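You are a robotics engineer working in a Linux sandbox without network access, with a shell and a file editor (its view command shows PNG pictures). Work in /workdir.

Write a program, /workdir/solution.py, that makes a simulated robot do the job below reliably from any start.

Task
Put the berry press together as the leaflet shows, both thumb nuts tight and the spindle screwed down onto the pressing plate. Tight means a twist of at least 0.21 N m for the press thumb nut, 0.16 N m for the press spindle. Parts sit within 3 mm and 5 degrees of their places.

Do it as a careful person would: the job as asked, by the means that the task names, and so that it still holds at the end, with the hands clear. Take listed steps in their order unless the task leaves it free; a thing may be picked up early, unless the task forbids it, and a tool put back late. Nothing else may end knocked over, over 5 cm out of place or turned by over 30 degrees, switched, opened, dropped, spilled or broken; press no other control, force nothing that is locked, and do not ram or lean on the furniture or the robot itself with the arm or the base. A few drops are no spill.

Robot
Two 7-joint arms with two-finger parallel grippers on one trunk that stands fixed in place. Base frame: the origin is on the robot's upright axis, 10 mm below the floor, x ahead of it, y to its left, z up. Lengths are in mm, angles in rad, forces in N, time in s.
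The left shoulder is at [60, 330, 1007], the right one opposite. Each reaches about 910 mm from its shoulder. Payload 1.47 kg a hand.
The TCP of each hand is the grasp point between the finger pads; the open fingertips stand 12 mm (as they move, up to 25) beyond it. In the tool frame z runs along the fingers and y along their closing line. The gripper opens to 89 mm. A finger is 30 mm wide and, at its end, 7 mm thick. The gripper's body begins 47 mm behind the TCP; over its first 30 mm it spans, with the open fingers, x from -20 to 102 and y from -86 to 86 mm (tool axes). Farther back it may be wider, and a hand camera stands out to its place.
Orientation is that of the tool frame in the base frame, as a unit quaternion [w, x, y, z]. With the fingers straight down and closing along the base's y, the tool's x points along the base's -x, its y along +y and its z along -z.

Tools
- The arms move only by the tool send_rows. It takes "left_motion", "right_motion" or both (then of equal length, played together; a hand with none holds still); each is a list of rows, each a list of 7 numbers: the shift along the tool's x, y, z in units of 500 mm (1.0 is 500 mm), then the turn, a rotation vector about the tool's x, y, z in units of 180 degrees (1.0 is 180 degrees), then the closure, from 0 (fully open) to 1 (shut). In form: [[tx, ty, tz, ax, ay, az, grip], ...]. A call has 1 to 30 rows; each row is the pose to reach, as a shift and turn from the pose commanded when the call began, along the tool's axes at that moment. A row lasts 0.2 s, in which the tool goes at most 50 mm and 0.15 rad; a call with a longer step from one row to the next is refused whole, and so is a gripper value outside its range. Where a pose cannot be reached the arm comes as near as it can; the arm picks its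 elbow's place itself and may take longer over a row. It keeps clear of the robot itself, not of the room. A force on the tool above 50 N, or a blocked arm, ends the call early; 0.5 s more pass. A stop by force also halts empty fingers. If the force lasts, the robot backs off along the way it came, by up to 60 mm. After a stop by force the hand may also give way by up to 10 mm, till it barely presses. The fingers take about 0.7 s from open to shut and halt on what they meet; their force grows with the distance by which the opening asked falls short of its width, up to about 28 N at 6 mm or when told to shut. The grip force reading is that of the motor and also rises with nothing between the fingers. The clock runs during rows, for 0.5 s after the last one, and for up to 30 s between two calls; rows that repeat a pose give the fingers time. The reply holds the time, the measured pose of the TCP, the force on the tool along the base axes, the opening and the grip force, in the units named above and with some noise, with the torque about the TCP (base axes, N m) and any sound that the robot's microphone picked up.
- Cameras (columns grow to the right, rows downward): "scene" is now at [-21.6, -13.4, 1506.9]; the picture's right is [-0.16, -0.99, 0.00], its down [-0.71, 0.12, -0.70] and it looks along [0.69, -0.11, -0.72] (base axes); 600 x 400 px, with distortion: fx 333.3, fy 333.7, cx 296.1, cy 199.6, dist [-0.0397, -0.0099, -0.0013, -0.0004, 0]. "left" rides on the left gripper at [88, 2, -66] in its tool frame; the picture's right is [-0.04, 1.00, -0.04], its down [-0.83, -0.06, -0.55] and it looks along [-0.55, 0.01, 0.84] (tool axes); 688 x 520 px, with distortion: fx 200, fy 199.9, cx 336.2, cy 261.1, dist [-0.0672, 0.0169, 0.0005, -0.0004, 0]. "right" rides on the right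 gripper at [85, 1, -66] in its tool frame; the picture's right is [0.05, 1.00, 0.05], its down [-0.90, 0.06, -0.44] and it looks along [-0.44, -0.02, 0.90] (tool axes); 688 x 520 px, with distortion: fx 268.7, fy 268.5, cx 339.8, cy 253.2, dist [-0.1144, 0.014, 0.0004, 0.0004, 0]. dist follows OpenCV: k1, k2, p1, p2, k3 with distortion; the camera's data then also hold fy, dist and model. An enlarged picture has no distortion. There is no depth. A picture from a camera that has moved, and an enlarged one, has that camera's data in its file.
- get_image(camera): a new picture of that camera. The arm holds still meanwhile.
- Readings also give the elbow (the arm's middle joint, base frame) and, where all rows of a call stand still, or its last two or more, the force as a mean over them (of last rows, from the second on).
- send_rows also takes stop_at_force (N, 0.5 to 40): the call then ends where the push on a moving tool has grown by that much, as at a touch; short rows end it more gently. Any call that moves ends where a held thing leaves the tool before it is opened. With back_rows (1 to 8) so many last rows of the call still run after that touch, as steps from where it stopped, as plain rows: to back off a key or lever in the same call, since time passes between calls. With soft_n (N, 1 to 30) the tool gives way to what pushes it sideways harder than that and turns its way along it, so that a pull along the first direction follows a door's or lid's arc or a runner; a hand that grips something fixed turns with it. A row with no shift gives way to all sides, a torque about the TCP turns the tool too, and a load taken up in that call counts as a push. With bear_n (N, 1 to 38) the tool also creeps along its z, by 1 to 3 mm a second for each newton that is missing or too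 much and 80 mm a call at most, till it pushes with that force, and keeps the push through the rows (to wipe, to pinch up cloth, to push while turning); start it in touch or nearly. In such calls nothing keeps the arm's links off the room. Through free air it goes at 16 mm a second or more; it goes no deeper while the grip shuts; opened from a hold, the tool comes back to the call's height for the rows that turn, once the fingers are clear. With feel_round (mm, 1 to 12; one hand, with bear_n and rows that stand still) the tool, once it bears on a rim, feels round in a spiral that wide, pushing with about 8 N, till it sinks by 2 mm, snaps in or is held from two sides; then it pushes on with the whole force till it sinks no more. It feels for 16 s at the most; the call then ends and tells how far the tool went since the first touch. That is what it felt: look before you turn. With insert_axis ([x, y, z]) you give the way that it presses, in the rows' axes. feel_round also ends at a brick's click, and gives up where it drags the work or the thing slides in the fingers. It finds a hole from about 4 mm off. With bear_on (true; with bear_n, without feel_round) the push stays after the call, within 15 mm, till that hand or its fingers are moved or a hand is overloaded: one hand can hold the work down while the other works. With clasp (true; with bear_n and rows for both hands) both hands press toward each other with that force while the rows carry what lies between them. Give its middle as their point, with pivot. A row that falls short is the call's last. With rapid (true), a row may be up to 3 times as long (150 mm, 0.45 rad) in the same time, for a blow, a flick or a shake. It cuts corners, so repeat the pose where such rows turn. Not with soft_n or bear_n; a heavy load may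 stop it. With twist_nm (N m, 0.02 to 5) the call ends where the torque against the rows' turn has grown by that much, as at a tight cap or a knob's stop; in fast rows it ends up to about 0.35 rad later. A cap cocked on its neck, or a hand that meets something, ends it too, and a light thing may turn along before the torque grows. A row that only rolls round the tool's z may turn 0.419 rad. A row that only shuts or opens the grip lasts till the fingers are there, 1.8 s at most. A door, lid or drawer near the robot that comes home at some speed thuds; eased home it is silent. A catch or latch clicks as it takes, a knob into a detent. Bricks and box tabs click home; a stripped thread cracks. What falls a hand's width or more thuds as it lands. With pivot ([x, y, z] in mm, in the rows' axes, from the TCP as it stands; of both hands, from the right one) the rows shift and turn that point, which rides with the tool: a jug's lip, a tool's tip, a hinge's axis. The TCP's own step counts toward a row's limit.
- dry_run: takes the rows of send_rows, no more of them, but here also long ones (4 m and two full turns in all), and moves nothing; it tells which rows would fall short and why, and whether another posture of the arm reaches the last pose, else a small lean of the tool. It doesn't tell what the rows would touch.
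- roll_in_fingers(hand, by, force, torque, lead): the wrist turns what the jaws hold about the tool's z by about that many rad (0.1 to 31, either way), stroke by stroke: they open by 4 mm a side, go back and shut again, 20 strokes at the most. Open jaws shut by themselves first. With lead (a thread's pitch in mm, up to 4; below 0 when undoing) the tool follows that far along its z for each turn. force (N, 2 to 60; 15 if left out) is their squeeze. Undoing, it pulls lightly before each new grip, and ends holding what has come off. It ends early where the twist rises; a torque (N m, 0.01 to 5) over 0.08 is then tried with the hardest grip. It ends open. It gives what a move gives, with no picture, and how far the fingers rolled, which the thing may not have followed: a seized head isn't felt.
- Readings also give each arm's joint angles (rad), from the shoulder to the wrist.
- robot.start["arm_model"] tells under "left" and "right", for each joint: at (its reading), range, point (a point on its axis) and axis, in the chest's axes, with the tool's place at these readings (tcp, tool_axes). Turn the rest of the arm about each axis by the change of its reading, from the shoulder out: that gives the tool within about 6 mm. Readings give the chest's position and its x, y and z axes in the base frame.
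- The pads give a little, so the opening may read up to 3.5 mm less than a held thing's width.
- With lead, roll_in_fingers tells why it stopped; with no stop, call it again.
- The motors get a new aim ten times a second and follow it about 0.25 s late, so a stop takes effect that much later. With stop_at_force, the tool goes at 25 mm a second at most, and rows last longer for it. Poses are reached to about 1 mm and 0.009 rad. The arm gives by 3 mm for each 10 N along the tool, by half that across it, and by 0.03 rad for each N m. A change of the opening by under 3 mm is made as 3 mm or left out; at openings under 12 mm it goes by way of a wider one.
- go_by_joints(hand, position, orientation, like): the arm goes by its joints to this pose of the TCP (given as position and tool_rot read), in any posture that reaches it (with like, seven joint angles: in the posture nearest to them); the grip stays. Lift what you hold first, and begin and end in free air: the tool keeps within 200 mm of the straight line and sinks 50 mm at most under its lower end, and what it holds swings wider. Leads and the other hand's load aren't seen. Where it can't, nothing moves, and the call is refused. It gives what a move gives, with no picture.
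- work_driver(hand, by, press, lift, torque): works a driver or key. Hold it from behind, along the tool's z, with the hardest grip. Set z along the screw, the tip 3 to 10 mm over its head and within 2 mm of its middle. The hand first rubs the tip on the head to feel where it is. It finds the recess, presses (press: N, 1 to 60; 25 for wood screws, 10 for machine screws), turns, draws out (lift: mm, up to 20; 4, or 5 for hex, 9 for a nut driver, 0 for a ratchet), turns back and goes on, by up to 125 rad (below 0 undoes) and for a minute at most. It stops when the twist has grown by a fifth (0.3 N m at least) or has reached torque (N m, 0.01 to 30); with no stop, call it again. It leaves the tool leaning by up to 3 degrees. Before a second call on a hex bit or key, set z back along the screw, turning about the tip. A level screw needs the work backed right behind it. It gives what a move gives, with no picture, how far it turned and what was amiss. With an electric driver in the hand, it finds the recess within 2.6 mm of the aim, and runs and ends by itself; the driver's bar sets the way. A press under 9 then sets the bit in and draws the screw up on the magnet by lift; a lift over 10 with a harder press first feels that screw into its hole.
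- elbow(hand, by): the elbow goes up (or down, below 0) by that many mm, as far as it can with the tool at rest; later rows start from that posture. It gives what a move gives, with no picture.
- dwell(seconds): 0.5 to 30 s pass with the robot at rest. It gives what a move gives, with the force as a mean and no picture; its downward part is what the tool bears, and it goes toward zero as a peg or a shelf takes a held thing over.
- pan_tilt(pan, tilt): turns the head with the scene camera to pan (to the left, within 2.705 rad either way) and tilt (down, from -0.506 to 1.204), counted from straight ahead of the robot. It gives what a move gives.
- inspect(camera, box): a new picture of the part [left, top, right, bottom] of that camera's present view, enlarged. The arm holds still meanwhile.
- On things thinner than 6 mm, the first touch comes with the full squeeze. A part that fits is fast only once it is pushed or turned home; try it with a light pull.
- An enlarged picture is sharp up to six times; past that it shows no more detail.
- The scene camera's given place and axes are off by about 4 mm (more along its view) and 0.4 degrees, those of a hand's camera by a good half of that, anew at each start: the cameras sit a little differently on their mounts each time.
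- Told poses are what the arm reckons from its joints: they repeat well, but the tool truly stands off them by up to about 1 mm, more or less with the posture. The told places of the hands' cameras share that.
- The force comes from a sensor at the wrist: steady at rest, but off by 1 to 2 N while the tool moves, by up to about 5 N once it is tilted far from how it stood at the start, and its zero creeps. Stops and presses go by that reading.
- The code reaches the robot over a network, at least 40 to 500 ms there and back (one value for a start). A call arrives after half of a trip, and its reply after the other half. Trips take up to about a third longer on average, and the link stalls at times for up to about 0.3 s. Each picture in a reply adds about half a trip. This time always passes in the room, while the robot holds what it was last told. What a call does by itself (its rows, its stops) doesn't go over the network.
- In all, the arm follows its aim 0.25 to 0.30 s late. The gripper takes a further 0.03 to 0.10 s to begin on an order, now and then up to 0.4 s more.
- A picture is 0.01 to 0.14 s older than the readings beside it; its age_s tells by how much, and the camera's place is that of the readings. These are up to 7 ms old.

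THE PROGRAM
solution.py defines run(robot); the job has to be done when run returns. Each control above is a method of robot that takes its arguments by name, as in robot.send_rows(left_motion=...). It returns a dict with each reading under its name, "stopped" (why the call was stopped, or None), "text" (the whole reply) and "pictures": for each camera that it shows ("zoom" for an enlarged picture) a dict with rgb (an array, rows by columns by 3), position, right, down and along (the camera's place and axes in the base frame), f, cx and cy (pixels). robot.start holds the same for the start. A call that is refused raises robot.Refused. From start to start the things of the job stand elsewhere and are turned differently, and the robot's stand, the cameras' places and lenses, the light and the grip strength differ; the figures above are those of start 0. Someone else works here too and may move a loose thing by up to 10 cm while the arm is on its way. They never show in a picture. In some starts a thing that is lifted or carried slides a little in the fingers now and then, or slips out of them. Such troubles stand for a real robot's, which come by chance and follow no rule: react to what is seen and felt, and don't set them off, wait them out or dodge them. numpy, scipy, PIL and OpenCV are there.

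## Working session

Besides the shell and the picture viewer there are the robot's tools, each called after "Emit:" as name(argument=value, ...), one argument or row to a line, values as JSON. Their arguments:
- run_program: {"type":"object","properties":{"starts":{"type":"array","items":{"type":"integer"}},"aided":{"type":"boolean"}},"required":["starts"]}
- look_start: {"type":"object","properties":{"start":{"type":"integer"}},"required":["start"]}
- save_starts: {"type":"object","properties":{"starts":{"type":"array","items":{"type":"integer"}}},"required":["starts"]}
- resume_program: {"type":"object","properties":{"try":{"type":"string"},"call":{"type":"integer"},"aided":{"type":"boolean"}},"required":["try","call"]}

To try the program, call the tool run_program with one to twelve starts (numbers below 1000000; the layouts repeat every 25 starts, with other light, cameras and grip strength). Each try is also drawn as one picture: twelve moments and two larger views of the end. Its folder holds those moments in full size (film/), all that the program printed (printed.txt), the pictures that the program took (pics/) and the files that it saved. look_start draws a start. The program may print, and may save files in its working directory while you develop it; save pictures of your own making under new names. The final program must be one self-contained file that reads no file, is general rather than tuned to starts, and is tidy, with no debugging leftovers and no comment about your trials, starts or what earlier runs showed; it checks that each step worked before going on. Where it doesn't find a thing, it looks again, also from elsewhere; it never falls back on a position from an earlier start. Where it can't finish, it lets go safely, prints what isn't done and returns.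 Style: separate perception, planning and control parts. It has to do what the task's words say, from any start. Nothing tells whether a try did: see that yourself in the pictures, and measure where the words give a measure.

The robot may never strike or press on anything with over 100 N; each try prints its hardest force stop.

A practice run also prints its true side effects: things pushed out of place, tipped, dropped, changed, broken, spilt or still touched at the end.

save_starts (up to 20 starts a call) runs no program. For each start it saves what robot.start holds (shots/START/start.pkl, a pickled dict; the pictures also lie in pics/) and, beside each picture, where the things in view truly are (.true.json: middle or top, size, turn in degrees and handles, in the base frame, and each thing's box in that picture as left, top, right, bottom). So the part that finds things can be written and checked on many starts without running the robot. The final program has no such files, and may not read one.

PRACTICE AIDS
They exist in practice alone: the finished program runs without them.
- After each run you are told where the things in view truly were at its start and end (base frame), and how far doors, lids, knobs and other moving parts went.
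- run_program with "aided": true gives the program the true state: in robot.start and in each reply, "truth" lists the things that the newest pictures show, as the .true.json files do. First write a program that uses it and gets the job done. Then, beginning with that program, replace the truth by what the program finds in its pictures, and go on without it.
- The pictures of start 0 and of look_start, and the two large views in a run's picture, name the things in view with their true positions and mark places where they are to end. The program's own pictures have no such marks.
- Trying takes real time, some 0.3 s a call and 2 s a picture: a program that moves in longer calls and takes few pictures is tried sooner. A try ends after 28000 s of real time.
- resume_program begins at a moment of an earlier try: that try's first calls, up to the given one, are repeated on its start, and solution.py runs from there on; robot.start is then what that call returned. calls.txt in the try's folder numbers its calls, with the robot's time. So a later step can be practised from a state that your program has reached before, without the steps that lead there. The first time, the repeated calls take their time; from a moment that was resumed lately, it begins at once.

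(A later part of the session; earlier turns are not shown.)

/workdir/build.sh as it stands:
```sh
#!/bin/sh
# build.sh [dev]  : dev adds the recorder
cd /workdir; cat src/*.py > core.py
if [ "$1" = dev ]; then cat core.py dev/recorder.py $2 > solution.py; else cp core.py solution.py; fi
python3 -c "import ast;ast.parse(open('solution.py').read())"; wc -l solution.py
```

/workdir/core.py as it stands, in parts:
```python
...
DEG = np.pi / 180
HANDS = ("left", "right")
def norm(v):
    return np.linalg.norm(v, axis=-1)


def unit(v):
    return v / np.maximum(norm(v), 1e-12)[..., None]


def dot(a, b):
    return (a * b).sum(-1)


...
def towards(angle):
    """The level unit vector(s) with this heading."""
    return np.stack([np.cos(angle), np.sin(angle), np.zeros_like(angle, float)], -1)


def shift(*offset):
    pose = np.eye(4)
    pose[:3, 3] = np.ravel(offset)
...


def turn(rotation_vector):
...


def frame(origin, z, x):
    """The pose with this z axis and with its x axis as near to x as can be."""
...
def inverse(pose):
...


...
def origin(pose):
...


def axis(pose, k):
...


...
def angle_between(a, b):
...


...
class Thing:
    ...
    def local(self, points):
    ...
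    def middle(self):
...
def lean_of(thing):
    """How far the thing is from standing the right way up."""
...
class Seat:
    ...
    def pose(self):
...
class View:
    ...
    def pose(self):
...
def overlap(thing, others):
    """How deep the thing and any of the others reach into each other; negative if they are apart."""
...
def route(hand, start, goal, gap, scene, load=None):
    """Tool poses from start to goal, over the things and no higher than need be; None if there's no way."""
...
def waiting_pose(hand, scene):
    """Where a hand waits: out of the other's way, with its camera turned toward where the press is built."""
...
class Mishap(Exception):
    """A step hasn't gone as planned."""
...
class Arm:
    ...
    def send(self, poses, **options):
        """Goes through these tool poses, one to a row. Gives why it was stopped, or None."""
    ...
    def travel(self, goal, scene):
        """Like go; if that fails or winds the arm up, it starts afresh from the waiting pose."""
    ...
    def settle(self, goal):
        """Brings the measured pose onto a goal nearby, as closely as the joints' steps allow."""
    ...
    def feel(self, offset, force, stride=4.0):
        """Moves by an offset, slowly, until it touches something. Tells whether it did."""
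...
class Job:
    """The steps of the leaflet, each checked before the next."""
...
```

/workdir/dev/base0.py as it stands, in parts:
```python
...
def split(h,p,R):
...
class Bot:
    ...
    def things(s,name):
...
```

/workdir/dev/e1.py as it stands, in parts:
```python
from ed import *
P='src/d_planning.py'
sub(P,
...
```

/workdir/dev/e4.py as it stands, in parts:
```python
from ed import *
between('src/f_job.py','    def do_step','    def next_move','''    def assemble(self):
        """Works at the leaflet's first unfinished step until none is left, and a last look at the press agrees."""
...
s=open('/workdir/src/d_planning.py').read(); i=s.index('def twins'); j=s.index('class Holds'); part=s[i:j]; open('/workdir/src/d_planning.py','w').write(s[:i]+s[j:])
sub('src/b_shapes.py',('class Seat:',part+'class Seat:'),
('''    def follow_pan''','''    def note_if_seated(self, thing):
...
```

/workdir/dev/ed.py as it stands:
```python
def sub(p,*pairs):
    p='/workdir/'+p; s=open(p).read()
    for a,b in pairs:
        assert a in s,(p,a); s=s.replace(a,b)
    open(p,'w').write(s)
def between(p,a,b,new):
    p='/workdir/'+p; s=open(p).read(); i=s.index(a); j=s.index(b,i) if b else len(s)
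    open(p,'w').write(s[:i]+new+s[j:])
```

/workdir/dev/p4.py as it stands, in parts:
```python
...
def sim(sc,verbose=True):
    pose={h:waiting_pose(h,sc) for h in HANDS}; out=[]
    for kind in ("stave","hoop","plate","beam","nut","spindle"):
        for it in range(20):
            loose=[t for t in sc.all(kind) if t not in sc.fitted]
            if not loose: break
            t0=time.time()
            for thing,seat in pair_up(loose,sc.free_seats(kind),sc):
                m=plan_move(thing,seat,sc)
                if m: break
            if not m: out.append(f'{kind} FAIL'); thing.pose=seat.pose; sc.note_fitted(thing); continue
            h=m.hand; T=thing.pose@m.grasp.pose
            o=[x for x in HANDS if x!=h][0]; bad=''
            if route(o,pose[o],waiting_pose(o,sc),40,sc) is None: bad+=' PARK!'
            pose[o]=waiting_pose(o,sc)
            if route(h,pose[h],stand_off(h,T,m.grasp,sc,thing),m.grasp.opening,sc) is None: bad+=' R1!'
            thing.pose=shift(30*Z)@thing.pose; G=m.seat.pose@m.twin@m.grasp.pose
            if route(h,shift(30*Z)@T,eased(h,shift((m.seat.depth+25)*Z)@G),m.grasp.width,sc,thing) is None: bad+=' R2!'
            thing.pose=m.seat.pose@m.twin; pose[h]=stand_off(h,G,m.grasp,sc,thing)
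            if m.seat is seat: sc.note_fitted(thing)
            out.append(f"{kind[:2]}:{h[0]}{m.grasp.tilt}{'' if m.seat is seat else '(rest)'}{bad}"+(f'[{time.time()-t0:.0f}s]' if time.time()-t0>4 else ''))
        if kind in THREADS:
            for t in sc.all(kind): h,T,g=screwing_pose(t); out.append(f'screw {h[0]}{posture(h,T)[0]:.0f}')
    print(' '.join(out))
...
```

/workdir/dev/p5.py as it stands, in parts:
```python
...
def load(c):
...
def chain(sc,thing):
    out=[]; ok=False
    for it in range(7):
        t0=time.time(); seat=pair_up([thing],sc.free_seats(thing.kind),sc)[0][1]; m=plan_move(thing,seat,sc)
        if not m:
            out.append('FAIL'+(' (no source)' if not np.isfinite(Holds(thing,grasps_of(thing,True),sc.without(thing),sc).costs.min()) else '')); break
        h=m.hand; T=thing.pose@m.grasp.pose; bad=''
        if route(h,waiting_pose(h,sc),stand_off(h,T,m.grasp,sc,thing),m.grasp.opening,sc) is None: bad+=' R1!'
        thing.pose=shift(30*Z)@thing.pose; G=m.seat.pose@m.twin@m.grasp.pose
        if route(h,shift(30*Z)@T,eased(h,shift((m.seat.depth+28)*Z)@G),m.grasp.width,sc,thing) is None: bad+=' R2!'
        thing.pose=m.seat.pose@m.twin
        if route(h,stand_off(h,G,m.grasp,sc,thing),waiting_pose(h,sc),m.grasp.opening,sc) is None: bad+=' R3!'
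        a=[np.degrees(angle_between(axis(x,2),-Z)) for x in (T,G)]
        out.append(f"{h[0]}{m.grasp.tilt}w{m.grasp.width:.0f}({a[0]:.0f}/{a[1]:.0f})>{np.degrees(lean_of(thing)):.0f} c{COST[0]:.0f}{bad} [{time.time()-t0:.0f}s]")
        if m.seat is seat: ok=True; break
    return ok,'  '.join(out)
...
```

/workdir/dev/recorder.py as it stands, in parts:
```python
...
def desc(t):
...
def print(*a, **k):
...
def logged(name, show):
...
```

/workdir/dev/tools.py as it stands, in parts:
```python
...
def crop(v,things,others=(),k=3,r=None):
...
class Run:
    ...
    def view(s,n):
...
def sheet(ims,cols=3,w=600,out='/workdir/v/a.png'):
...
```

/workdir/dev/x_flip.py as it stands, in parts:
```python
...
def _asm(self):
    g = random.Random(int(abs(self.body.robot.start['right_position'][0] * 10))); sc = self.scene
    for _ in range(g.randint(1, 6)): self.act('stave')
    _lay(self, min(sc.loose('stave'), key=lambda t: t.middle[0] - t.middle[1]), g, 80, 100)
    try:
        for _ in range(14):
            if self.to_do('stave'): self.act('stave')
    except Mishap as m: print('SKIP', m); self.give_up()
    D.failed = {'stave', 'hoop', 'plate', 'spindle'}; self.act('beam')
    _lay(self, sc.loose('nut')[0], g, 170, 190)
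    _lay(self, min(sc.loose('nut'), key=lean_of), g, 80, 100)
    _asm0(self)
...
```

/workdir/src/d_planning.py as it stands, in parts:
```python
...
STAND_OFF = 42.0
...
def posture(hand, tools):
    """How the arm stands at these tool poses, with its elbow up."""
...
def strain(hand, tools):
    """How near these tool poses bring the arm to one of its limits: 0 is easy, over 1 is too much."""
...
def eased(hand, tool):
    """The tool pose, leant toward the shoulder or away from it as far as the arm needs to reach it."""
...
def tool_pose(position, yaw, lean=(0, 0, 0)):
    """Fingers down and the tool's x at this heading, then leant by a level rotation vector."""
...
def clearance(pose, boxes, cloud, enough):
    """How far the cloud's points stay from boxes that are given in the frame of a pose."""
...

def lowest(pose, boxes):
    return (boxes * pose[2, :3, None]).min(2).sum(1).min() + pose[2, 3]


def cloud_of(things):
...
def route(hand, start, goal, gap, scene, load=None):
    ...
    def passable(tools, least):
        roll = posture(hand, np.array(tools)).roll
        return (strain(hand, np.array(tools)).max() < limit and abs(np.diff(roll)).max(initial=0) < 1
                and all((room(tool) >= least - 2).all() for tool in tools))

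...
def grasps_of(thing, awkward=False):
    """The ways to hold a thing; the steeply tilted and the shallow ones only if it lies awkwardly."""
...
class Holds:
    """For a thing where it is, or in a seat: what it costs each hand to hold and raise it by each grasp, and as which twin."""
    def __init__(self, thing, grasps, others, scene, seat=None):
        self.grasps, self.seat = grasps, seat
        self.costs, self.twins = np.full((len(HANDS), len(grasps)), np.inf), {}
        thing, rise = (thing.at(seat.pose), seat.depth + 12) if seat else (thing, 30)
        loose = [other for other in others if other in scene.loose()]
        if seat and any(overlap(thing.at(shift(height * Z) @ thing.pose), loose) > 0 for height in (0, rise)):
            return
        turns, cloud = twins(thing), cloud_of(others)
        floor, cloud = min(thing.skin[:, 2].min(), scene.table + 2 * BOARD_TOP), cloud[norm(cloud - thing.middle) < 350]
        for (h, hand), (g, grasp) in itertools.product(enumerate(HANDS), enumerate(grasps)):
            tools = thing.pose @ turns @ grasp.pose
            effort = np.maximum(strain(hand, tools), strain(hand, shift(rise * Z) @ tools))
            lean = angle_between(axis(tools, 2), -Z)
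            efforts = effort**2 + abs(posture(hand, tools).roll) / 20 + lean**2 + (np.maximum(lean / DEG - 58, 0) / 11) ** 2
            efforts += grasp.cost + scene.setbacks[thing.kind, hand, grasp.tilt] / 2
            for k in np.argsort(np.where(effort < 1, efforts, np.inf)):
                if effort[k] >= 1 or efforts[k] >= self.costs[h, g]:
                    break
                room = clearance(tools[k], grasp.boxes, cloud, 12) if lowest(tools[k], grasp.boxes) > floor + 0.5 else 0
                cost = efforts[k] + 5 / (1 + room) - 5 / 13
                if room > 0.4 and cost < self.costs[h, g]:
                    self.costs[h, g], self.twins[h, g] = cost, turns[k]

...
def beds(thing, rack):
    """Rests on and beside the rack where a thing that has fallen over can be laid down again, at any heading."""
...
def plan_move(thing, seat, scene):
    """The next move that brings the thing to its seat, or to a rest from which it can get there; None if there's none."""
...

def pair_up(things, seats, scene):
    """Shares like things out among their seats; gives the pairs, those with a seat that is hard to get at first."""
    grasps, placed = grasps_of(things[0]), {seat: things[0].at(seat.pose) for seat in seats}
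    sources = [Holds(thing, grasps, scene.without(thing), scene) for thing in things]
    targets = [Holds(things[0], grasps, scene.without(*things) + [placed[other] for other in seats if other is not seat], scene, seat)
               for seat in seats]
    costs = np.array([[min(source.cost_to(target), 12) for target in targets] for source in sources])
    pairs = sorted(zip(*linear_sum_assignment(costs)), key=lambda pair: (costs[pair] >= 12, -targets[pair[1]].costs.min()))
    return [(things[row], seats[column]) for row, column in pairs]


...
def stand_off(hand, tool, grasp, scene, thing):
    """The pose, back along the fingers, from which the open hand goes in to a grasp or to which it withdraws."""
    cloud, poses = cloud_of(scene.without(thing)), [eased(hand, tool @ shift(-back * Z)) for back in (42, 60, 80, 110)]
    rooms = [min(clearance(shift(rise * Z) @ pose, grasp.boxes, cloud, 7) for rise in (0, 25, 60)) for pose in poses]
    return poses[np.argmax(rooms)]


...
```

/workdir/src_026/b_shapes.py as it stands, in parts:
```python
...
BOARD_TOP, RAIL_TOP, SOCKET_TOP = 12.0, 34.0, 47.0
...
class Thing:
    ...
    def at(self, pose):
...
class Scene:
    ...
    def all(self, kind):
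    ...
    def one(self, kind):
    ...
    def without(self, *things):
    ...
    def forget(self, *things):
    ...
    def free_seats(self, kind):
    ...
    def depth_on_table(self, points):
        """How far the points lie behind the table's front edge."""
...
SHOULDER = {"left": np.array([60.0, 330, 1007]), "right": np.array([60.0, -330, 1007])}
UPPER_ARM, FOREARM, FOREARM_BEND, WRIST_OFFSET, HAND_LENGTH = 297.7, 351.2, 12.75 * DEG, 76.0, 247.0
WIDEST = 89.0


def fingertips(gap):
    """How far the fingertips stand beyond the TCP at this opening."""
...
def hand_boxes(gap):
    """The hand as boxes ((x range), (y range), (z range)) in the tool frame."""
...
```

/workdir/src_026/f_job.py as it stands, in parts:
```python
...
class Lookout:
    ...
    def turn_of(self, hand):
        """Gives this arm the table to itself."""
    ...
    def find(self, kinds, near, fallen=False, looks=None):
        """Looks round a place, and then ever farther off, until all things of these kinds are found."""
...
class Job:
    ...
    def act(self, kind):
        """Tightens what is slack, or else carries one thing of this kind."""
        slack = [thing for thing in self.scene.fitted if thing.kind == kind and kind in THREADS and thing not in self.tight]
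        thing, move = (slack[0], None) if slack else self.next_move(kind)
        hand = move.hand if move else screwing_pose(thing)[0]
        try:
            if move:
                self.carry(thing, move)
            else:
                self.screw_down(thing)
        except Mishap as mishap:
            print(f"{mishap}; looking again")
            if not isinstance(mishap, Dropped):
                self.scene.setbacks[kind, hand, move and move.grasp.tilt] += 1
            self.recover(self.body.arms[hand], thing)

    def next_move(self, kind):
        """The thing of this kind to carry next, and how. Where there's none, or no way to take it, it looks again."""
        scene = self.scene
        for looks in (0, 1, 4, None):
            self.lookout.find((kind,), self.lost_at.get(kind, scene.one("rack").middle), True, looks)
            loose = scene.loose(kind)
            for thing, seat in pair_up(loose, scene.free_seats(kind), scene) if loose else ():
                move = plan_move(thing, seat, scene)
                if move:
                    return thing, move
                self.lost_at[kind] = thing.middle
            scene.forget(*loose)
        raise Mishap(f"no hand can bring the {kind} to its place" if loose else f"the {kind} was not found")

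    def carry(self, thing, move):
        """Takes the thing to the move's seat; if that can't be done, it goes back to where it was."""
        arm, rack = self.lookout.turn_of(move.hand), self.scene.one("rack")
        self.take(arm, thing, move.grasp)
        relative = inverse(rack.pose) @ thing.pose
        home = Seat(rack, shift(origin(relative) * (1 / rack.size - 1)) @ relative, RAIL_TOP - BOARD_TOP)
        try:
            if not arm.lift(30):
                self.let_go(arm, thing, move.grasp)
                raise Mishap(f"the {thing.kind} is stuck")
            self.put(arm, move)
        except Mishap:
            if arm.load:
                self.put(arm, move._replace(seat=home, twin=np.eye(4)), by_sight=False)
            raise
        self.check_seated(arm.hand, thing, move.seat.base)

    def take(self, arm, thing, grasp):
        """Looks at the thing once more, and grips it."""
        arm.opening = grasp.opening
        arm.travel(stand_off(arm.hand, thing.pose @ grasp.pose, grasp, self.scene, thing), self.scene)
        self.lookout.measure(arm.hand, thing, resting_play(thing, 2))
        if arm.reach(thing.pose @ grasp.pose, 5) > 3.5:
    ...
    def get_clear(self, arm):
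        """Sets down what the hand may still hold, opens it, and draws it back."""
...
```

```bash
cd /workdir/dev && cat > e2.py <<'EOF'
from ed import *
P='src/d_planning.py'
sub('src/b_shapes.py',
('''WIDEST = 89.0
''','''FOREARM_ROOM = np.array([((-105, 105), (-105, 105), (-105, FOREARM))])  # a box from the wrist toward the elbow
WIDEST = 89.0
'''))
sub(P,
('''def lowest(pose, boxes):''','''def forearm_is_clear(hand, tool, cloud):
    arm = posture(hand, tool)
    return clearance(frame(arm.wrist, -arm.forearm, Z), FOREARM_ROOM, cloud[cloud[:, 2] > arm.wrist[2] - 180], 1) > 0


def swept(boxes, back):
    """The room that boxes in the tool frame take up as the hand draws back so far along its fingers."""
    return boxes - back * np.outer(Z, (1, 0))


def lowest(pose, boxes):'''),
('''                and all((room(tool) >= least - 2).all() for tool in tools))''',
 '''                and all((room(tool) >= least - 2).all() and forearm_is_clear(hand, tool, cloud) for tool in tools))'''),
('''        floor, cloud = min(thing.skin[:, 2].min(), scene.table + 2 * BOARD_TOP), cloud[norm(cloud - thing.middle) < 350]
''','''        floor, near = min(thing.skin[:, 2].min(), scene.table + 2 * BOARD_TOP), cloud[norm(cloud - thing.middle) < 380]
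'''),
('''                room = clearance(tools[k], grasp.boxes, cloud, 12) if lowest(tools[k], grasp.boxes) > floor + 0.5 else 0
                cost = efforts[k] + 5 / (1 + room) - 5 / 13
                if room > 0.4 and cost < self.costs[h, g]:
''','''                if lowest(tools[k], grasp.boxes) < floor + 0.5:
                    continue
                room = clearance(tools[k], swept(grasp.boxes, STAND_OFF), near, 12)
                cost = efforts[k] + 5 / (1 + room) - 5 / 13
                if room > 0.4 and cost < self.costs[h, g] and forearm_is_clear(hand, tools[k], cloud):
'''),
('scene.setbacks[thing.kind, hand, grasp.tilt] / 2','1.5 * scene.setbacks[thing.kind, hand, grasp.tilt]'),
('''    cloud, poses = cloud_of(scene.without(thing)), [eased(hand, tool @ shift(-back * Z)) for back in (42, 60, 80, 110)]
''','''    cloud = cloud_of(scene.without(thing))
    backs = [STAND_OFF] + [back for back in (60, 80, 110) if clearance(tool, swept(grasp.boxes, back), cloud, 1) > 0]
    poses = [eased(hand, tool @ shift(-back * Z)) for back in backs]
'''),
('''def pair_up(things''','''def plan_drag(thing, scene):
    """The hand and the tool poses with which shut fingertips, bearing on a thing, draw it to where it is easier to take."""
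    def awkwardness(offset):
        span = min(norm((thing.middle + offset - SHOULDER[hand])[:2]) for hand in HANDS)
        room = beside.query((skin + offset)[:, :2])[0].min()
        return max(50 - room, 0) + max(span - 640, 0) / 2 + max(70 - scene.depth_on_table(thing.middle + offset), 0) + norm(offset) / 20

    def is_free(hand, tool):
        return (strain(hand, tool) < 1 and lowest(tool, boxes) > top[2] - 1 and clearance(tool, swept(boxes, STAND_OFF), cloud, 3) > 1
                and forearm_is_clear(hand, tool, cloud))

    others, skin, boxes = scene.without(thing), thing.skin, hand_boxes(0)
    cloud, crown = cloud_of(others), skin[skin[:, 2] > skin[:, 2].max() - 3]
    beside, top = cKDTree(cloud[cloud[:, 2] > skin[:, 2].min() + 4, :2]), crown[norm(crown - crown.mean(0) - 9 * Z).argmin()]
    tools = [tool_pose(top, yaw * DEG) @ turn(tilt * DEG * Y) @ shift(15 * np.sign(tilt), 0, -fingertips(0))
             for tilt in (0, 15, -15, 30, -30, 45, -45, 58, -58) for yaw in range(0, 360, 15)]
    offsets = [length * towards(angle * DEG) for length in (30, 60, 100, 150) for angle in range(0, 360, 15)]
    for offset in sorted((offset for offset in offsets if awkwardness(offset) < awkwardness(0 * offset)), key=awkwardness):
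        way = [shift(part) for part in np.linspace(0 * offset, offset, round(norm(offset) / 5) + 1)]
        if all(overlap(thing.at(shift(2 * Z) @ move @ thing.pose), others) < 0.5 for move in way[1:]):
            for tool, hand in itertools.product(tools, HANDS):
                if all(is_free(hand, move @ tool) for move in way[::2] + [shift(15 * Z)]):
                    return hand, [move @ tool for move in way]
    return None, []


def pair_up(things'''),
)
J='src/f_job.py'
between(J,'    def next_move(','    def carry(','''    def next_move(self, kind):
        """The thing of this kind to carry next, and how. Where there's none, or no way to take it, it looks again."""
        scene = self.scene
        for looks in (0, 1, 4, None, None):
            self.lookout.find((kind,), self.lost_at.get(kind, scene.one("rack").middle), True, looks)
            loose = scene.loose(kind)
            for thing, seat in pair_up(loose, scene.free_seats(kind), scene) if loose else ():
                move = plan_move(thing, seat, scene)
                if move:
                    return thing, move
            for thing in loose:
                if looks != 0:
                    self.drag(thing)
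                self.lost_at[kind] = thing.middle
            scene.forget(*loose)
        raise Mishap(f"no hand can bring the {kind} to its place" if loose else f"the {kind} was not found")

    def drag(self, thing):
        """Draws a thing that no hand can take to a better place, if there is one, with the shut fingertips on it."""
        hand, poses = plan_drag(thing, self.scene)
        if not hand:
            return
        arm = self.lookout.turn_of(hand)
        arm.opening = 0
        with contextlib.suppress(Mishap):
            arm.travel(eased(hand, shift(10 * Z) @ poses[0] @ shift(-30 * Z)), self.scene)
            arm.settle(shift(8 * Z) @ poses[0])
            if arm.feel(-14 * Z, 4, 3):
                arm.send([pose @ inverse(poses[0]) @ arm.aim for pose in poses], stop_at_force=15)
                thing.pose = shift(origin(arm.pose - poses[0]) * (1, 1, 0)) @ thing.pose
            else:
                self.scene.ghosts.append(thing)
        arm.feel(12 * Z, 10)
        self.get_clear(arm)

''')
sub(J,('''    except Mishap as mishap:
        print(f"Stopping: {mishap}")''','''    except Exception as trouble:
        print(f"Stopping: {trouble}")'''))
EOF
python3 e2.py && cd .. && ./build.sh && cd dev && sed -i 's/posture(h,T)\[0\]/posture(h,T).stretch/' p4.py && cat > t2.py <<'EOF'
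from tools import *
for tilt in (0,15,-15,30,-30,45,-45,58,-58):
    T=tool_pose((0,0,0),0)@turn(tilt*DEG*Y)@shift(15*np.sign(tilt),0,-fingertips(0)); print(tilt,lowest(T,hand_boxes(0)))
EOF
python3 t2.py; (python3 mkcases.py '027_*' cases27.pkl | cut -c1-120); nproc; tail -25 recorder.py
```

```text
1947 solution.py
0 0.0
15 0.0
-15 0.0
30 0.0
-30 0.0
45 -3.552713678800501e-15
-45 -4.766861465877636
58 0.0
-58 -33.476486803451905
027_start77 373 stave [ 853.8 -124.6  750.3] yaw -155.9 tilt 90.1 s 0.968 m 0.81/405 | err [ 0.8 -0.6  0.3] true yaw 24.
027_start77 477 spindle [687.3 401.  760.4] yaw 174.4 tilt 75.1 s 0.968 m 0.69/630 | err [ 1.3  0.  -0.6] true yaw 6.0 t
027_start77 477 nut [626.9 291.8 771.1] yaw 12.6 tilt 91.2 s 0.968 m 0.75/300 | err [ 0.9 -0.2  1.1] true yaw -83.0 tilt
027_start79 416 nut [585.7 143.4 770. ] yaw 175.1 tilt 20.4 s 0.961 m 0.74/254 | err [-0.3 -0.6 -0. ] true yaw -165.0 ti
027_start79 587 nut [565.8 139.1 754.7] yaw 1.5 tilt 91.8 s 0.961 m 0.62/243 | err [-0.2  0.1 -0.3] true yaw -86.0 tilt 
027_start82 458 nut [677.7 308.1 746.4] yaw -76.4 tilt 89.8 s 0.937 m 0.70/316 | err [ 0.7  0.1 -0.6] true yaw 14.0 tilt
027_start83 525 spindle [541.5 179.7 769.6] yaw -37.9 tilt 66.4 s 0.987 m 0.62/642 | err [-0.5  0.7 -1.4] true yaw 87.0 
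027_start83 525 nut [658.2 160.1 773.2] yaw 94.0 tilt 90.9 s 0.987 m 0.62/294 | err [ 0.2  0.1 -0.8] true yaw -171.0 til
027_start84 174 stave [666.  370.5 759.4] yaw -136.4 tilt 89.9 s 0.930 m 0.68/371 | err [ 1.  -0.5 -1.6] true yaw 29.0 t
027_start84 599 nut [639.8 155.2 786.5] yaw 89.6 tilt 90.2 s 0.930 m 0.71/303 | err [ 0.8  0.2 -0.5] true yaw 1.0 tilt 9
027_start87 278 stave [669.2  35.6 797.7] yaw 84.8 tilt 26.4 s 0.928 m 0.54/384 | err [ 0.2 -0.4 -0.3] true yaw -96.0 ti
027_start87 438 nut [633.4 104.9 756. ] yaw 179.9 tilt 3.4 s 0.928 m 0.71/242 | err [ 0.4 -0.1  0. ] true yaw -94.0 tilt
2
        finally: R.depth -= 1
        if not R.depth: P(name, f'{time.process_time() - t:.1f}s', show(r, *a, **k))
        return r
    globals()[name] = w
many = lambda ts: ''.join('\n        ' + desc(t) for t in ts)
logged('search', lambda r, v, sc, kind, *a, **k: f'{kind} {[x.n for x in v]}' + many(r))
logged('glimpse_pan', lambda r, *a: many(r))
logged('size_up_pan', lambda r, *a: many([r]))
logged('fit', lambda r, v, plays, *a, **k: f'{[x.n for x in v]}' + many(plays) + (''.join(f'\n        cam {c.name} {c.error[:3]} {c.error[3:]*1000}' for c in R.body.cameras.values()) if k.get('calibrate') else ''))
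logged('refit', lambda r, v, t, plays, *a, **k: f'{[x.n for x in v]}' + many(plays))
logged('find_table_edge', lambda r, *a: f'{origin(r[0])} {np.degrees(heading(axis(r[0],0))):.1f} {r[1]:.2f}')
logged('pan_goal', lambda r, *a: str(r))
logged('plan_move', lambda r, t, *a, **k: desc(t) + (f' -> {r.hand} tilt {r.grasp.tilt} w {r.grasp.width:.0f} goal {origin(r.seat.pose)} on {r.seat.base.kind}' if r else ' NONE'))
_scene0 = Scene.__init__
def _scene(self): _scene0(self); R.scene = self
Scene.__init__ = _scene
_run0 = run
def run(robot):
    R.log = open('log.txt', 'w')
    try: _run0(robot)
    except BaseException: P(traceback.format_exc()); print(traceback.format_exc()[-200:])
    try: R.body.look('scene', R.scene.one('pan').middle, 160); P('END', [(t['name'][-5:], t['centre'], t['yaw'], t['tilt']) for t in R.truth])
    except Exception: pass
    pickle.dump(dict(things=[(t.kind, t.pose, t.size) for t in R.scene.things], table=R.scene.table, size=R.scene.size, edge=R.scene.table_edge, errors={n: c.error for n, c in R.body.cameras.items()}), open('end.pkl', 'wb'))
    print(f'real {time.time() - R.t0:.0f}s cpu {time.process_time():.0f}s')
```

```bash
cd /workdir/dev && python3 - <<'EOF'
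from ed import *
sub('dev/p5.py',("""        if not m:
            out.append(""","""        if not m:
            t0=time.time(); h,ps=plan_drag(thing,sc)
            if h and sum(o.startswith('drag') for o in out)<3:
                o=origin(ps[-1]-ps[0]); bad='' if route(h,waiting_pose(h,sc),eased(h,shift(10*Z)@ps[0]@shift(-30*Z)),0,sc) else ' R0!'; thing.pose=shift(o)@thing.pose
                for _ in range(40):
                    if thing.skin[:,2].min()>sc.table+1 and overlap(thing,sc.without(thing))<-1: thing.pose=shift(-Z)@thing.pose
                out.append(f'drag {h[0]}{np.degrees(angle_between(axis(ps[0],2),-Z)):.0f} {o[:2].round()}{bad} [{time.time()-t0:.0f}s]'); continue
            out.append(f'[{time.time()-t0:.0f}s]'+"""),("range(7)","range(9)"))
sub('dev/recorder.py',("_scene0 = Scene","logged('plan_drag', lambda r, t, *a: desc(t) + (f' -> {r[0]} {origin(r[1][0])} {origin(r[1][-1])} z {axis(r[1][0], 2)}' if r[0] else ' NONE'))\n_scene0 = Scene"))
EOF
export OMP_NUM_THREADS=1 OPENBLAS_NUM_THREADS=1; (timeout 560 python3 p5.py cases24.pkl > ../v/c24.txt 2>&1 &) ; timeout 560 python3 p5.py cases27.pkl; sleep 100; cat ../v/c24.txt
```

```text
77:373 stave [5s]FAIL (no source)
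77:477 spindle l-16w46(59/16)>0 c3 [1s]
77:477 nut l-120w29(36/32)>90 c13 R2! R3! [18s]  l-32w29(58/32)>0 c6 [1s]
79:416 nut l-16w28(5/16)>0 c2 [1s]
79:587 nut [0s]FAIL (no source)
82:458 nut l-62w28(28/62)>0 c8 [3s]
83:525 spindle l32w47(35/32)>0 c5 [1s]
83:525 nut l62w29(29/62)>0 c9 [4s]
84:174 stave l-30w9(60/30)>0 c6 [1s]
84:599 nut l-75w27(15/75)>0 c10 [4s]
87:278 stave r-14w9(12/14)>0 c2 [1s]
87:438 nut r16w27(13/16)>0 c3 [1s]
12:507 nut l36w27(17/36)>0 c7 [12s]
25:193 stave l-45w10(11/45)>0 c8 [3s]  l0w10(0/0)>0 c0 [1s]
25:333 stave [0s]FAIL (no source)
28:160 stave r70w39(20/70)>0 c11 [2s]  r0w10(0/0)>0 c0 [1s]
28:410 stave l72w10(19/72)>0 c15 [4s]  l7w10(7/7)>0 c1 [1s]
28:455 stave drag r0 [21. 21.] [1s]  [1s]FAIL (no source)
28:709 plate drag r45 [-106. -106.] [2s]  r85w35(27/85)>0 c14 [1s]  r0w35(0/0)>0 c0 [0s]
30:121 stave l-30w9(60/30)>0 c7 [2s]  l0w9(0/0)>0 c1 [1s]
30:277 stave r0w9(5/0)>0 c0 [1s]
30:601 nut l-75w28(15/75)>0 c11 [5s]
30:665 spindle l-52w44(24/52)>0 c5 [1s]
31:172 stave drag l15 [-26. -15.] [3s]  drag l0 [-30.   0.] [3s]  [2s]FAIL (no source)
35:170 stave l-90w9(0/0)>90 c11 [9s]  l-30w9(60/30)>0 c6 [1s]
35:294 stave l89w37(24/1)>90 c13 [16s]  r45w37(45/45)>0 c8 [4s]  r7w9(7/7)>0 c1 [1s]
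35:352 stave drag l30 [21. 21.] [1s]  [0s]FAIL (no source)
```

```bash
cd /workdir/dev && cat > t3.py <<'EOF'
from p5 import *
C={c['name'][9:]:c for f in('cases24.pkl','cases27.pkl') for c in pickle.load(open(f,'rb'))}
ims=[]
for k in sys.argv[1:]:
    c=C[k]; sc=load(c); t=sc.things[-1]; name,n=c['name'].split(':'); r=Run(name); ns=[x for x in r.ns if x<=int(n)][-4:]
    v=r.view(ns[1]); ims.append(crop(v,[t],sc.things,2,130)); print(k,desc(t),'h',round(t.skin[:,2].min()-sc.table),'rack',sc.one('rack').local(t.middle),'pan',sc.one('pan').local(t.middle),round(float(sc.depth_on_table(t.middle))))
sheet(ims,3,400)
EOF
python3 t3.py 77:373 79:587 25:333 28:455 31:172 35:352; tail -n +14 ../v/c24.txt
```

```text
77:373 stave [ 853.8 -124.6  750.3] yaw -155.9 tilt 90.1 s 0.968 m 0.00/0 h 1 rack [ 277.8 -349.3    5.9] pan [257.2 -73.2   5.8] 344
79:587 nut [565.8 139.1 754.7] yaw 1.5 tilt 91.8 s 0.961 m 0.00/0 h 11 rack [ 22.6 -36.5  26.2] pan [-70.8 209.   26.6] 94
25:333 stave [605.3  58.1 781.2] yaw -167.0 tilt 90.2 s 0.990 m 0.00/0 h 11 rack [ 18.  -87.7  31.2] pan [-34.1 155.   31.6] 89
28:455 stave [ 517.4 -242.   795.7] yaw -22.1 tilt 89.9 s 0.984 m 0.00/0 h 60 rack [ -27.7 -279.8   65.8] pan [-28.  -61.4  66. ] 51
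31:172 stave [708.3  41.  760. ] yaw 2.6 tilt 112.5 s 0.924 m 0.00/0 h 0 rack [ 123.5 -111.3   23. ] pan [ 67.5 159.1  23.4] 191
35:352 stave [527.5  35.3 745.1] yaw -33.8 tilt 90.2 s 0.924 m 0.00/0 h 1 rack [  -7.2 -190.6    6. ] pan [-64.5 106.2   6.1] 44
35:294 stave l89w37(24/1)>90 c13 [16s]  r45w37(45/45)>0 c8 [4s]  r7w9(7/7)>0 c1 [1s]
35:352 stave drag l30 [21. 21.] [1s]  [0s]FAIL (no source)
35:512 nut l-120w27(31/30)>90 c12 [15s]  l-32w27(58/32)>0 c6 [5s]
```

View /workdir/v/a.png

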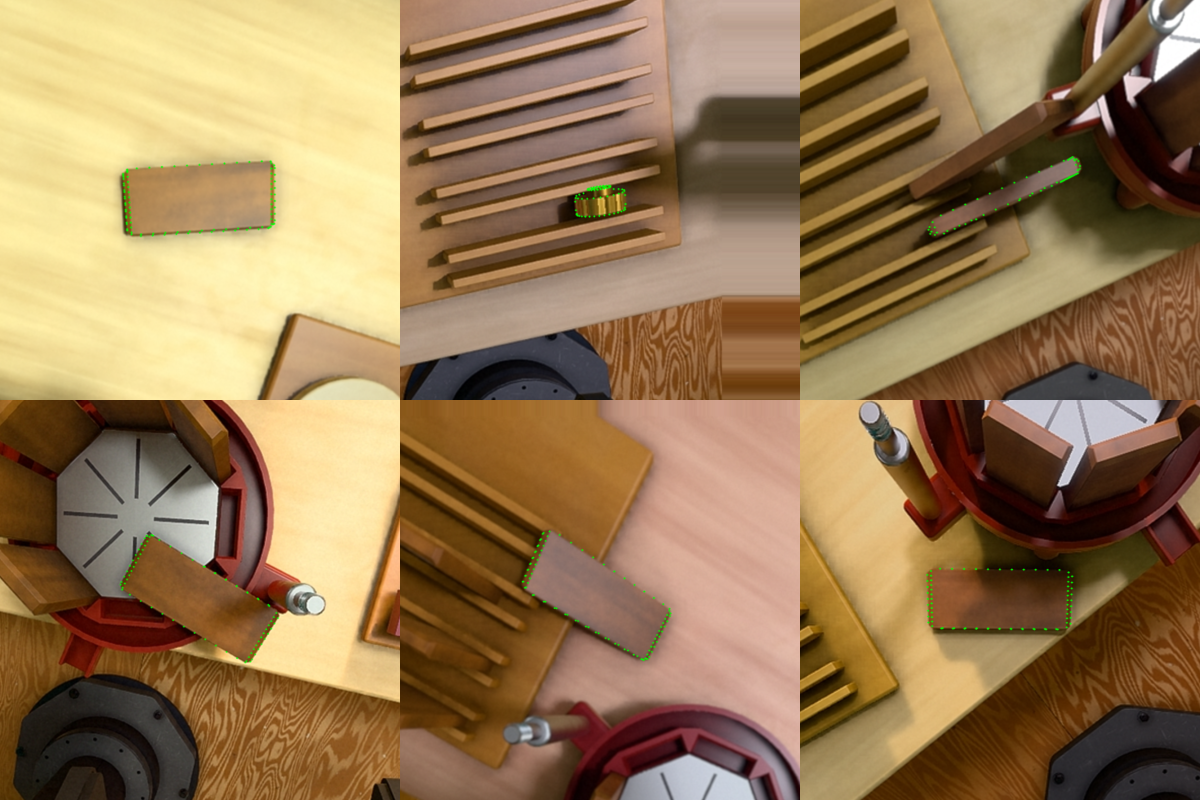

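```bash
cd /workdir/dev && cat > e3.py <<'EOF'
from ed import *
between('src/d_planning.py','def plan_drag(','def pair_up(','''def plan_drag(thing, scene):
    """The hand and the tool poses with which shut fingertips, bearing on a thing, draw it to where it can be taken."""
    def way(offset):
        return [shift(part) for part in np.linspace(0 * offset, offset, round(norm(offset) / 5) + 1)]

    def cost(offset):
        moved = thing.at(shift(offset) @ thing.pose)
        if (scene.depth_on_table(moved.middle) < 40
                or any(overlap(thing.at(shift(2 * Z) @ move @ thing.pose), others) > 0.5 for move in way(offset)[1:])):
            return np.inf
        return Holds(moved, grasps, others, scene).costs.min() + norm(offset) / 100

    def is_free(hand, tool):
        return clearance(tool, boxes, cloud, 3) > 1 and forearm_is_clear(hand, tool, cloud)

    others, grasps, boxes = scene.without(thing), grasps_of(thing, True), swept(hand_boxes(0), STAND_OFF)
    cloud, crown = cloud_of(others), thing.skin[thing.skin[:, 2] > thing.skin[:, 2].max() - 3]
    offsets = [length * towards(angle * DEG) for length in (30, 60, 90, 130, 170) for angle in range(0, 360, 15)]
    offsets += [length * axis(scene.one("rack").pose, 1) for length in range(-180, 181, 40)]
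    costs = np.array([cost(offset) for offset in offsets])
    for k in np.argsort(costs)[: np.isfinite(costs).sum()]:
        lead = crown.mean(0) + 0.6 * unit(offsets[k]) * dot(crown - crown.mean(0), unit(offsets[k])).max()
        spot = crown[norm(crown - lead - 9 * Z).argmin()]
        for tilt, yaw, hand in itertools.product((0, 15, -15, 30, -30, 40, 50), range(0, 360, 15), HANDS):
            tools = way(offsets[k]) @ tool_pose(spot, yaw * DEG) @ turn(tilt * DEG * Y) @ shift(15 * np.sign(tilt), 0, -fingertips(0))
            if strain(hand, tools).max() < 1 and all(is_free(hand, tool) for tool in tools[::2]):
                return hand, tools
    return None, []


''')
EOF
python3 e3.py && cd .. && ./build.sh && cd dev; export OMP_NUM_THREADS=1 OPENBLAS_NUM_THREADS=1; (timeout 560 python3 p5.py cases24.pkl 25:333 28:455 31:172 35:352 > ../v/c24.txt 2>&1 &) ; timeout 560 python3 p5.py cases27.pkl 77:373 79:587; sleep 60; cat ../v/c24.txt
```

```text
1951 solution.py
77:373 stave [17s]FAIL (no source)
79:587 nut drag l0 [-12. 139.] [2s]  l-120w28(30/32)>90 c12 [15s]  l-32w28(58/32)>0 c6 [1s]
25:333 stave drag l0 [ 1. 60.] [4s]  l72w10(18/72)>0 c13 [4s]  r0w10(0/0)>0 c0 [1s]
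28:455 stave drag r0 [ 0. 20.] [2s]  l-70w39(20/20)>90 c15 [10s]  l-45w39(45/45)>0 c7 [3s]  r0w10(0/0)>0 c0 [1s]
```

```bash
cd /workdir/dev && cat > t4.py <<'EOF'
from p5 import *
C={c['name'][9:]:c for f in('cases24.pkl','cases27.pkl') for c in pickle.load(open(f,'rb'))}
sc=load(C['77:373']); t=sc.things[-1]; others=sc.without(t); cloud=cloud_of(others); boxes=swept(hand_boxes(0),42)
for x in others: print(x.kind,x.middle)
spot=t.middle+5*Z
for tilt in (15,30,40,50):
  for yaw in range(0,360,15):
    for h in HANDS:
        T=tool_pose(spot, yaw * DEG) @ turn(tilt * DEG * Y) @ shift(15 * np.sign(tilt), 0, -fingertips(0))
        if strain(h,T)<1.5: print(tilt,yaw,h,round(strain(h,T),1),clearance(T,boxes,cloud,50),forearm_is_clear(h,T,cloud),posture(h,T).wrist)
EOF
python3 t4.py; cat ../v/c24.txt | tail -2
```

```text
pan [588.5 -64.9 857. ]
leaflet [982.  309.7 874.6]
hoop [ 743.7 -445.6  766.9]
plate [ 735.7 -279.6  805.2]
beam [ 610.8 -358.8  779.9]
rack [658.2 228.9 767.3]
stave [621.6  -9.5 834.8]
stave [654.5 -40.4 835. ]
stave [ 582.5 -118.5  834.9]
stave [577.2 -11.7 835. ]
stave [549.8 -88.8 834.6]
stave [547.7 -44.7 834.9]
stave [656.4 -84.4 835.2]
nut [730.7 347.2 764.9]
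nut [563.2 367.9 752.8]
30 0 right 1.1 50.0 False [ 671.5 -156.8  963.3]
30 15 right 1.0 50.0 False [ 671.4 -172.2  959.7]
30 30 right 1.2 50.0 False [ 679.6 -185.8  963.7]
40 0 right 1.2 30.229607953614213 False [ 649.6 -178.2  938.1]
40 30 right 1.2 42.059948778489016 False [ 650.5 -178.   939.2]
40 45 right 0.8 31.397290102931542 False [ 672.8 -207.2  953. ]
40 330 right 1.5 30.69762813721669 False [661.9 -98.  958.8]
40 345 right 0.8 35.35090658650165 False [ 655.1 -142.8  952.3]
50 45 right 0.5 0.0 False [ 661.7 -209.3  944. ]
50 60 right 1.1 0.30391612220239494 False [ 689.9 -256.5  943.5]
50 330 right 1.1 0.0 False [646.1 -92.3 943.7]
50 345 right 0.6 0.0 False [ 645.1 -147.3  944.1]
28:455 stave drag r0 [ 0. 20.] [2s]  l-70w39(20/20)>90 c15 [10s]  l-45w39(45/45)>0 c7 [3s]  r0w10(0/0)>0 c0 [1s]
31:172 stave drag l15 [ 21. -21.] [12s]  drag l15 [-29.   8.] [16s]  drag l15 [29. -8.] [13s]  [16s]FAIL
```

```bash
cd /workdir/dev && python3 - <<'EOF'
from ed import *
sub('src/d_planning.py',
('''    def cost(offset):
        moved''','''    def ease(offset):
        moved'''),
('''            return np.inf
        return Holds(moved, grasps, others, scene).costs.min() + norm(offset) / 100
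''','''            return 0
        return np.sum(1 / (2 + Holds(moved, grasps, others, scene).costs)) / (100 + norm(offset))
'''),
('''    costs = np.array([cost(offset) for offset in offsets])
    for k in np.argsort(costs)[: np.isfinite(costs).sum()]:
''','''    eases = np.array([ease(offset) for offset in offsets])
    for k in np.argsort(-eases)[: np.count_nonzero(eases)]:
'''))
EOF
cat > x_drag.py <<'EOF'
import random
def _bring(self, thing, seat):
    for _ in range(4):
        m = plan_move(thing, seat, self.scene)
        if not m: return False
        self.carry(thing, m)
        if m.seat is seat: return True
def _try(self, t):
    sc = self.scene; a = t.middle; self.drag(t); b = t.middle; sc.forget(t); self.lookout.find((t.kind,), b, True, 2)
    n = min(sc.loose(t.kind), key=lambda x: norm(x.middle - b), default=None)
    print('drag', t.kind, 'hand', (b - a)[:2].round(), 'thing', n and (n.middle - a).round(), n and round(np.degrees(lean_of(n))))
def _asm(self):
    g = random.Random(int(abs(self.body.robot.start['right_position'][0] * 10))); sc = self.scene; rack = sc.one('rack')
    for t in sc.loose('nut', 'spindle', 'hoop'):
        if t.kind != 'spindle' or lean_of(t) > .5: _try(self, t)
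    t = min(sc.loose('stave'), key=lambda t: t.middle[0] - t.middle[1])
    bs = [b for b in beds(t, rack) if abs(b.pose[2, 1]) > .9 and overlap(t.at(b.pose), sc.without(t, rack)) < -4]; g.shuffle(bs)
    for b in bs[:6]:
        if _bring(self, t, b): _try(self, t); break
Job.assemble = _asm
EOF
cd .. && ./build.sh dev dev/x_drag.py
```

```text
2050 solution.py
```

Emit:
run_program(
  starts=[78,81,85],
  aided=true,
)

```text
start 78: the program ran to its end; ended at 422 s after 160 calls; force stops 0; side effects: none; picture: runs/028_start78/film.png
truly, at the start (base frame, mm): press pan middle [738.0, -233.0, 831.0], turned -87.0 degrees; basket stave middle [550.0, 76.0, 792.0], turned 89.0 degrees; basket stave middle [548.0, -8.0, 792.0], turned 89.0 degrees; basket stave middle [595.0, 75.0, 792.0], turned -90.0 degrees; basket stave middle [593.0, -9.0, 792.0], turned 89.0 degrees; basket stave middle [639.0, 74.0, 792.0], turned -91.0 degrees; basket stave middle [637.0, -10.0, 792.0], turned -91.0 degrees; basket stave middle [683.0, 73.0, 792.0], turned -91.0 degrees; basket stave middle [682.0, -11.0, 792.0], turned -91.0 degrees; basket hoop middle [652.0, -586.0, 753.0], turned -94.0 degrees; pressing plate middle [666.0, -435.0, 793.0], turned -94.0 degrees; press beam middle [523.0, -499.0, 766.0], turned 88.0 degrees; press thumb nut middle [577.0, 251.0, 739.0], turned 173.0 degrees; press thumb nut middle [642.0, 243.0, 739.0], turned 105.0 degrees; press spindle middle [535.0, 163.0, 754.0], turned 149.0 degrees; stave board middle [649.0, 59.0, 754.0], turned -91.0 degrees
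truly, at the end (base frame, mm): press pan middle [577.0, -207.0, 831.0], turned -101.0 degrees; basket stave middle [550.0, 76.0, 792.0], turned 89.0 degrees; basket stave middle [548.0, -8.0, 792.0], turned 89.0 degrees; basket stave middle [595.0, 75.0, 792.0], turned -90.0 degrees; basket stave middle [593.0, -9.0, 792.0], turned 89.0 degrees; basket stave middle [639.0, 74.0, 792.0], turned -91.0 degrees; basket stave middle [637.0, -10.0, 792.0], turned -91.0 degrees; basket stave middle [683.0, 73.0, 792.0], turned -91.0 degrees; basket stave middle [682.0, -11.0, 792.0], turned -91.0 degrees; basket hoop middle [652.0, -586.0, 753.0], turned -94.0 degrees; pressing plate middle [666.0, -435.0, 793.0], turned -94.0 degrees; press beam middle [523.0, -499.0, 766.0], turned 88.0 degrees; press thumb nut middle [577.0, 251.0, 739.0], turned 173.0 degrees; press thumb nut middle [642.0, 243.0, 739.0], turned 105.0 degrees; press spindle middle [536.0, 165.0, 754.0], turned 120.0 degrees; hoop board middle [615.0, -517.0, 742.0], turned -94.0 degrees
drag hoop hand [ -0. -20.] thing [ 4. -2.  2.] 0
drag spindle hand [15. 58.] thing [ 1.  2. -0.] 68
drag nut hand [ 0. 21.] thing [ 1. -0.  0.] 1
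drag nut hand [ -0. -20.] thing [ 0. -0. -0.] 1
Not done: 8 x stave not in place, 1 x hoop not in place, 1 x plate not in place, 1 x beam not in place, 2 x nut not in place, 1 x spindle not in place
real 550s cpu 105s

start 81: the program ran to its end; ended at 396 s after 158 calls; force stops 0; side effects: none; picture: runs/028_start81/film.png
truly, at the start (base frame, mm): press pan middle [822.0, -138.0, 833.0], turned -89.0 degrees; basket stave middle [592.0, 182.0, 796.0], turned 91.0 degrees; basket stave middle [592.0, 104.0, 796.0], turned 91.0 degrees; basket stave middle [633.0, 183.0, 796.0], turned 91.0 degrees; basket stave middle [634.0, 104.0, 796.0], turned 91.0 degrees; basket stave middle [675.0, 183.0, 796.0], turned -89.0 degrees; basket stave middle [676.0, 105.0, 796.0], turned -89.0 degrees; basket stave middle [716.0, 184.0, 796.0], turned -89.0 degrees; basket stave middle [717.0, 105.0, 796.0], turned -89.0 degrees; basket hoop middle [730.0, -517.0, 760.0], turned -96.0 degrees; pressing plate middle [750.0, -347.0, 798.0], turned -96.0 degrees; press beam middle [626.0, -424.0, 772.0], turned 91.0 degrees; press thumb nut middle [678.0, 304.0, 747.0], turned 72.0 degrees; press thumb nut middle [721.0, 252.0, 758.0], turned -43.0 degrees; press spindle middle [585.0, 280.0, 760.0], turned 104.0 degrees
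truly, at the end (base frame, mm): press pan middle [599.0, -91.0, 833.0], turned -104.0 degrees; basket stave middle [592.0, 182.0, 796.0], turned 91.0 degrees; basket stave middle [592.0, 104.0, 796.0], turned 91.0 degrees; basket stave middle [633.0, 183.0, 796.0], turned 91.0 degrees; basket stave middle [634.0, 104.0, 796.0], turned 91.0 degrees; basket stave middle [675.0, 183.0, 796.0], turned -89.0 degrees; basket stave middle [676.0, 105.0, 796.0], turned -89.0 degrees; basket stave middle [716.0, 184.0, 796.0], turned -89.0 degrees; basket stave middle [717.0, 105.0, 796.0], turned -89.0 degrees; basket hoop middle [730.0, -517.0, 760.0], turned -96.0 degrees; pressing plate middle [750.0, -347.0, 798.0], turned -96.0 degrees; press beam middle [626.0, -424.0, 772.0], turned 91.0 degrees; press thumb nut middle [678.0, 304.0, 747.0], turned 72.0 degrees; press thumb nut middle [721.0, 252.0, 758.0], turned -43.0 degrees; press spindle middle [585.0, 281.0, 760.0], turned 104.0 degrees; hoop board middle [694.0, -438.0, 750.0], turned -96.0 degrees
drag hoop hand [ -0. -20.] thing [-1.  1.  0.] 0
drag spindle hand [ 0. 30.] thing [ 0. -0. -1.] 67
drag nut hand [-1. 20.] thing [-0.  0. -0.] 1
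drag nut hand [-0. 20.] thing [ 0. -0.  1.] 1
Not done: 8 x stave not in place, 1 x hoop not in place, 1 x plate not in place, 1 x beam not in place, 2 x nut not in place, 1 x spindle not in place
real 569s cpu 121s

start 85: the program ran to its end; ended at 406 s after 162 calls; force stops 0; side effects: none; picture: runs/028_start85/film.png
truly, at the start (base frame, mm): press pan middle [781.0, -39.0, 834.0], turned -72.0 degrees; basket stave middle [548.0, 250.0, 798.0], turned -94.0 degrees; basket stave middle [542.0, 166.0, 798.0], turned 86.0 degrees; basket stave middle [590.0, 247.0, 798.0], turned -94.0 degrees; basket stave middle [584.0, 169.0, 798.0], turned -92.0 degrees; basket stave middle [631.0, 244.0, 798.0], turned -94.0 degrees; basket stave middle [625.0, 166.0, 798.0], turned -94.0 degrees; basket stave middle [673.0, 241.0, 798.0], turned -94.0 degrees; basket stave middle [667.0, 162.0, 798.0], turned -94.0 degrees; basket hoop middle [736.0, -407.0, 761.0], turned -84.0 degrees; pressing plate middle [708.0, -268.0, 798.0], turned 106.0 degrees; press beam middle [589.0, -349.0, 770.0], turned 81.0 degrees; press thumb nut middle [537.0, 384.0, 748.0], turned -77.0 degrees; press thumb nut middle [520.0, 305.0, 750.0], turned -80.0 degrees; press spindle middle [689.0, 427.0, 756.0], turned -90.0 degrees; stave board middle [639.0, 229.0, 762.0], turned -94.0 degrees
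truly, at the end (base frame, mm): press pan middle [583.0, -53.0, 834.0], turned -84.0 degrees; basket stave middle [548.0, 250.0, 798.0], turned -94.0 degrees; basket stave middle [542.0, 166.0, 798.0], turned 86.0 degrees; basket stave middle [590.0, 247.0, 798.0], turned -94.0 degrees; basket stave middle [584.0, 169.0, 798.0], turned -92.0 degrees; basket stave middle [631.0, 244.0, 798.0], turned -94.0 degrees; basket stave middle [625.0, 166.0, 798.0], turned -94.0 degrees; basket stave middle [673.0, 241.0, 798.0], turned -94.0 degrees; basket stave middle [667.0, 162.0, 798.0], turned -94.0 degrees; basket hoop middle [736.0, -407.0, 761.0], turned -84.0 degrees; pressing plate middle [708.0, -268.0, 798.0], turned 106.0 degrees; press beam middle [589.0, -349.0, 770.0], turned 81.0 degrees; press thumb nut middle [537.0, 384.0, 748.0], turned -77.0 degrees; press thumb nut middle [519.0, 305.0, 750.0], turned -80.0 degrees; press spindle middle [687.0, 430.0, 756.0], turned -104.0 degrees
drag hoop hand [ -2. -21.] thing [ 0.  0. -0.] 0
drag spindle hand [-26. -15.] thing [-2.  3.  1.] 76
drag nut hand [-29.  -8.] thing [-0.  0. -1.] 1
drag nut hand [-15. -26.] thing [-1. -0. -1.] 24
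Not done: 8 x stave not in place, 1 x hoop not in place, 1 x plate not in place, 1 x beam not in place, 2 x nut not in place, 1 x spindle not in place
real 539s cpu 104s
```

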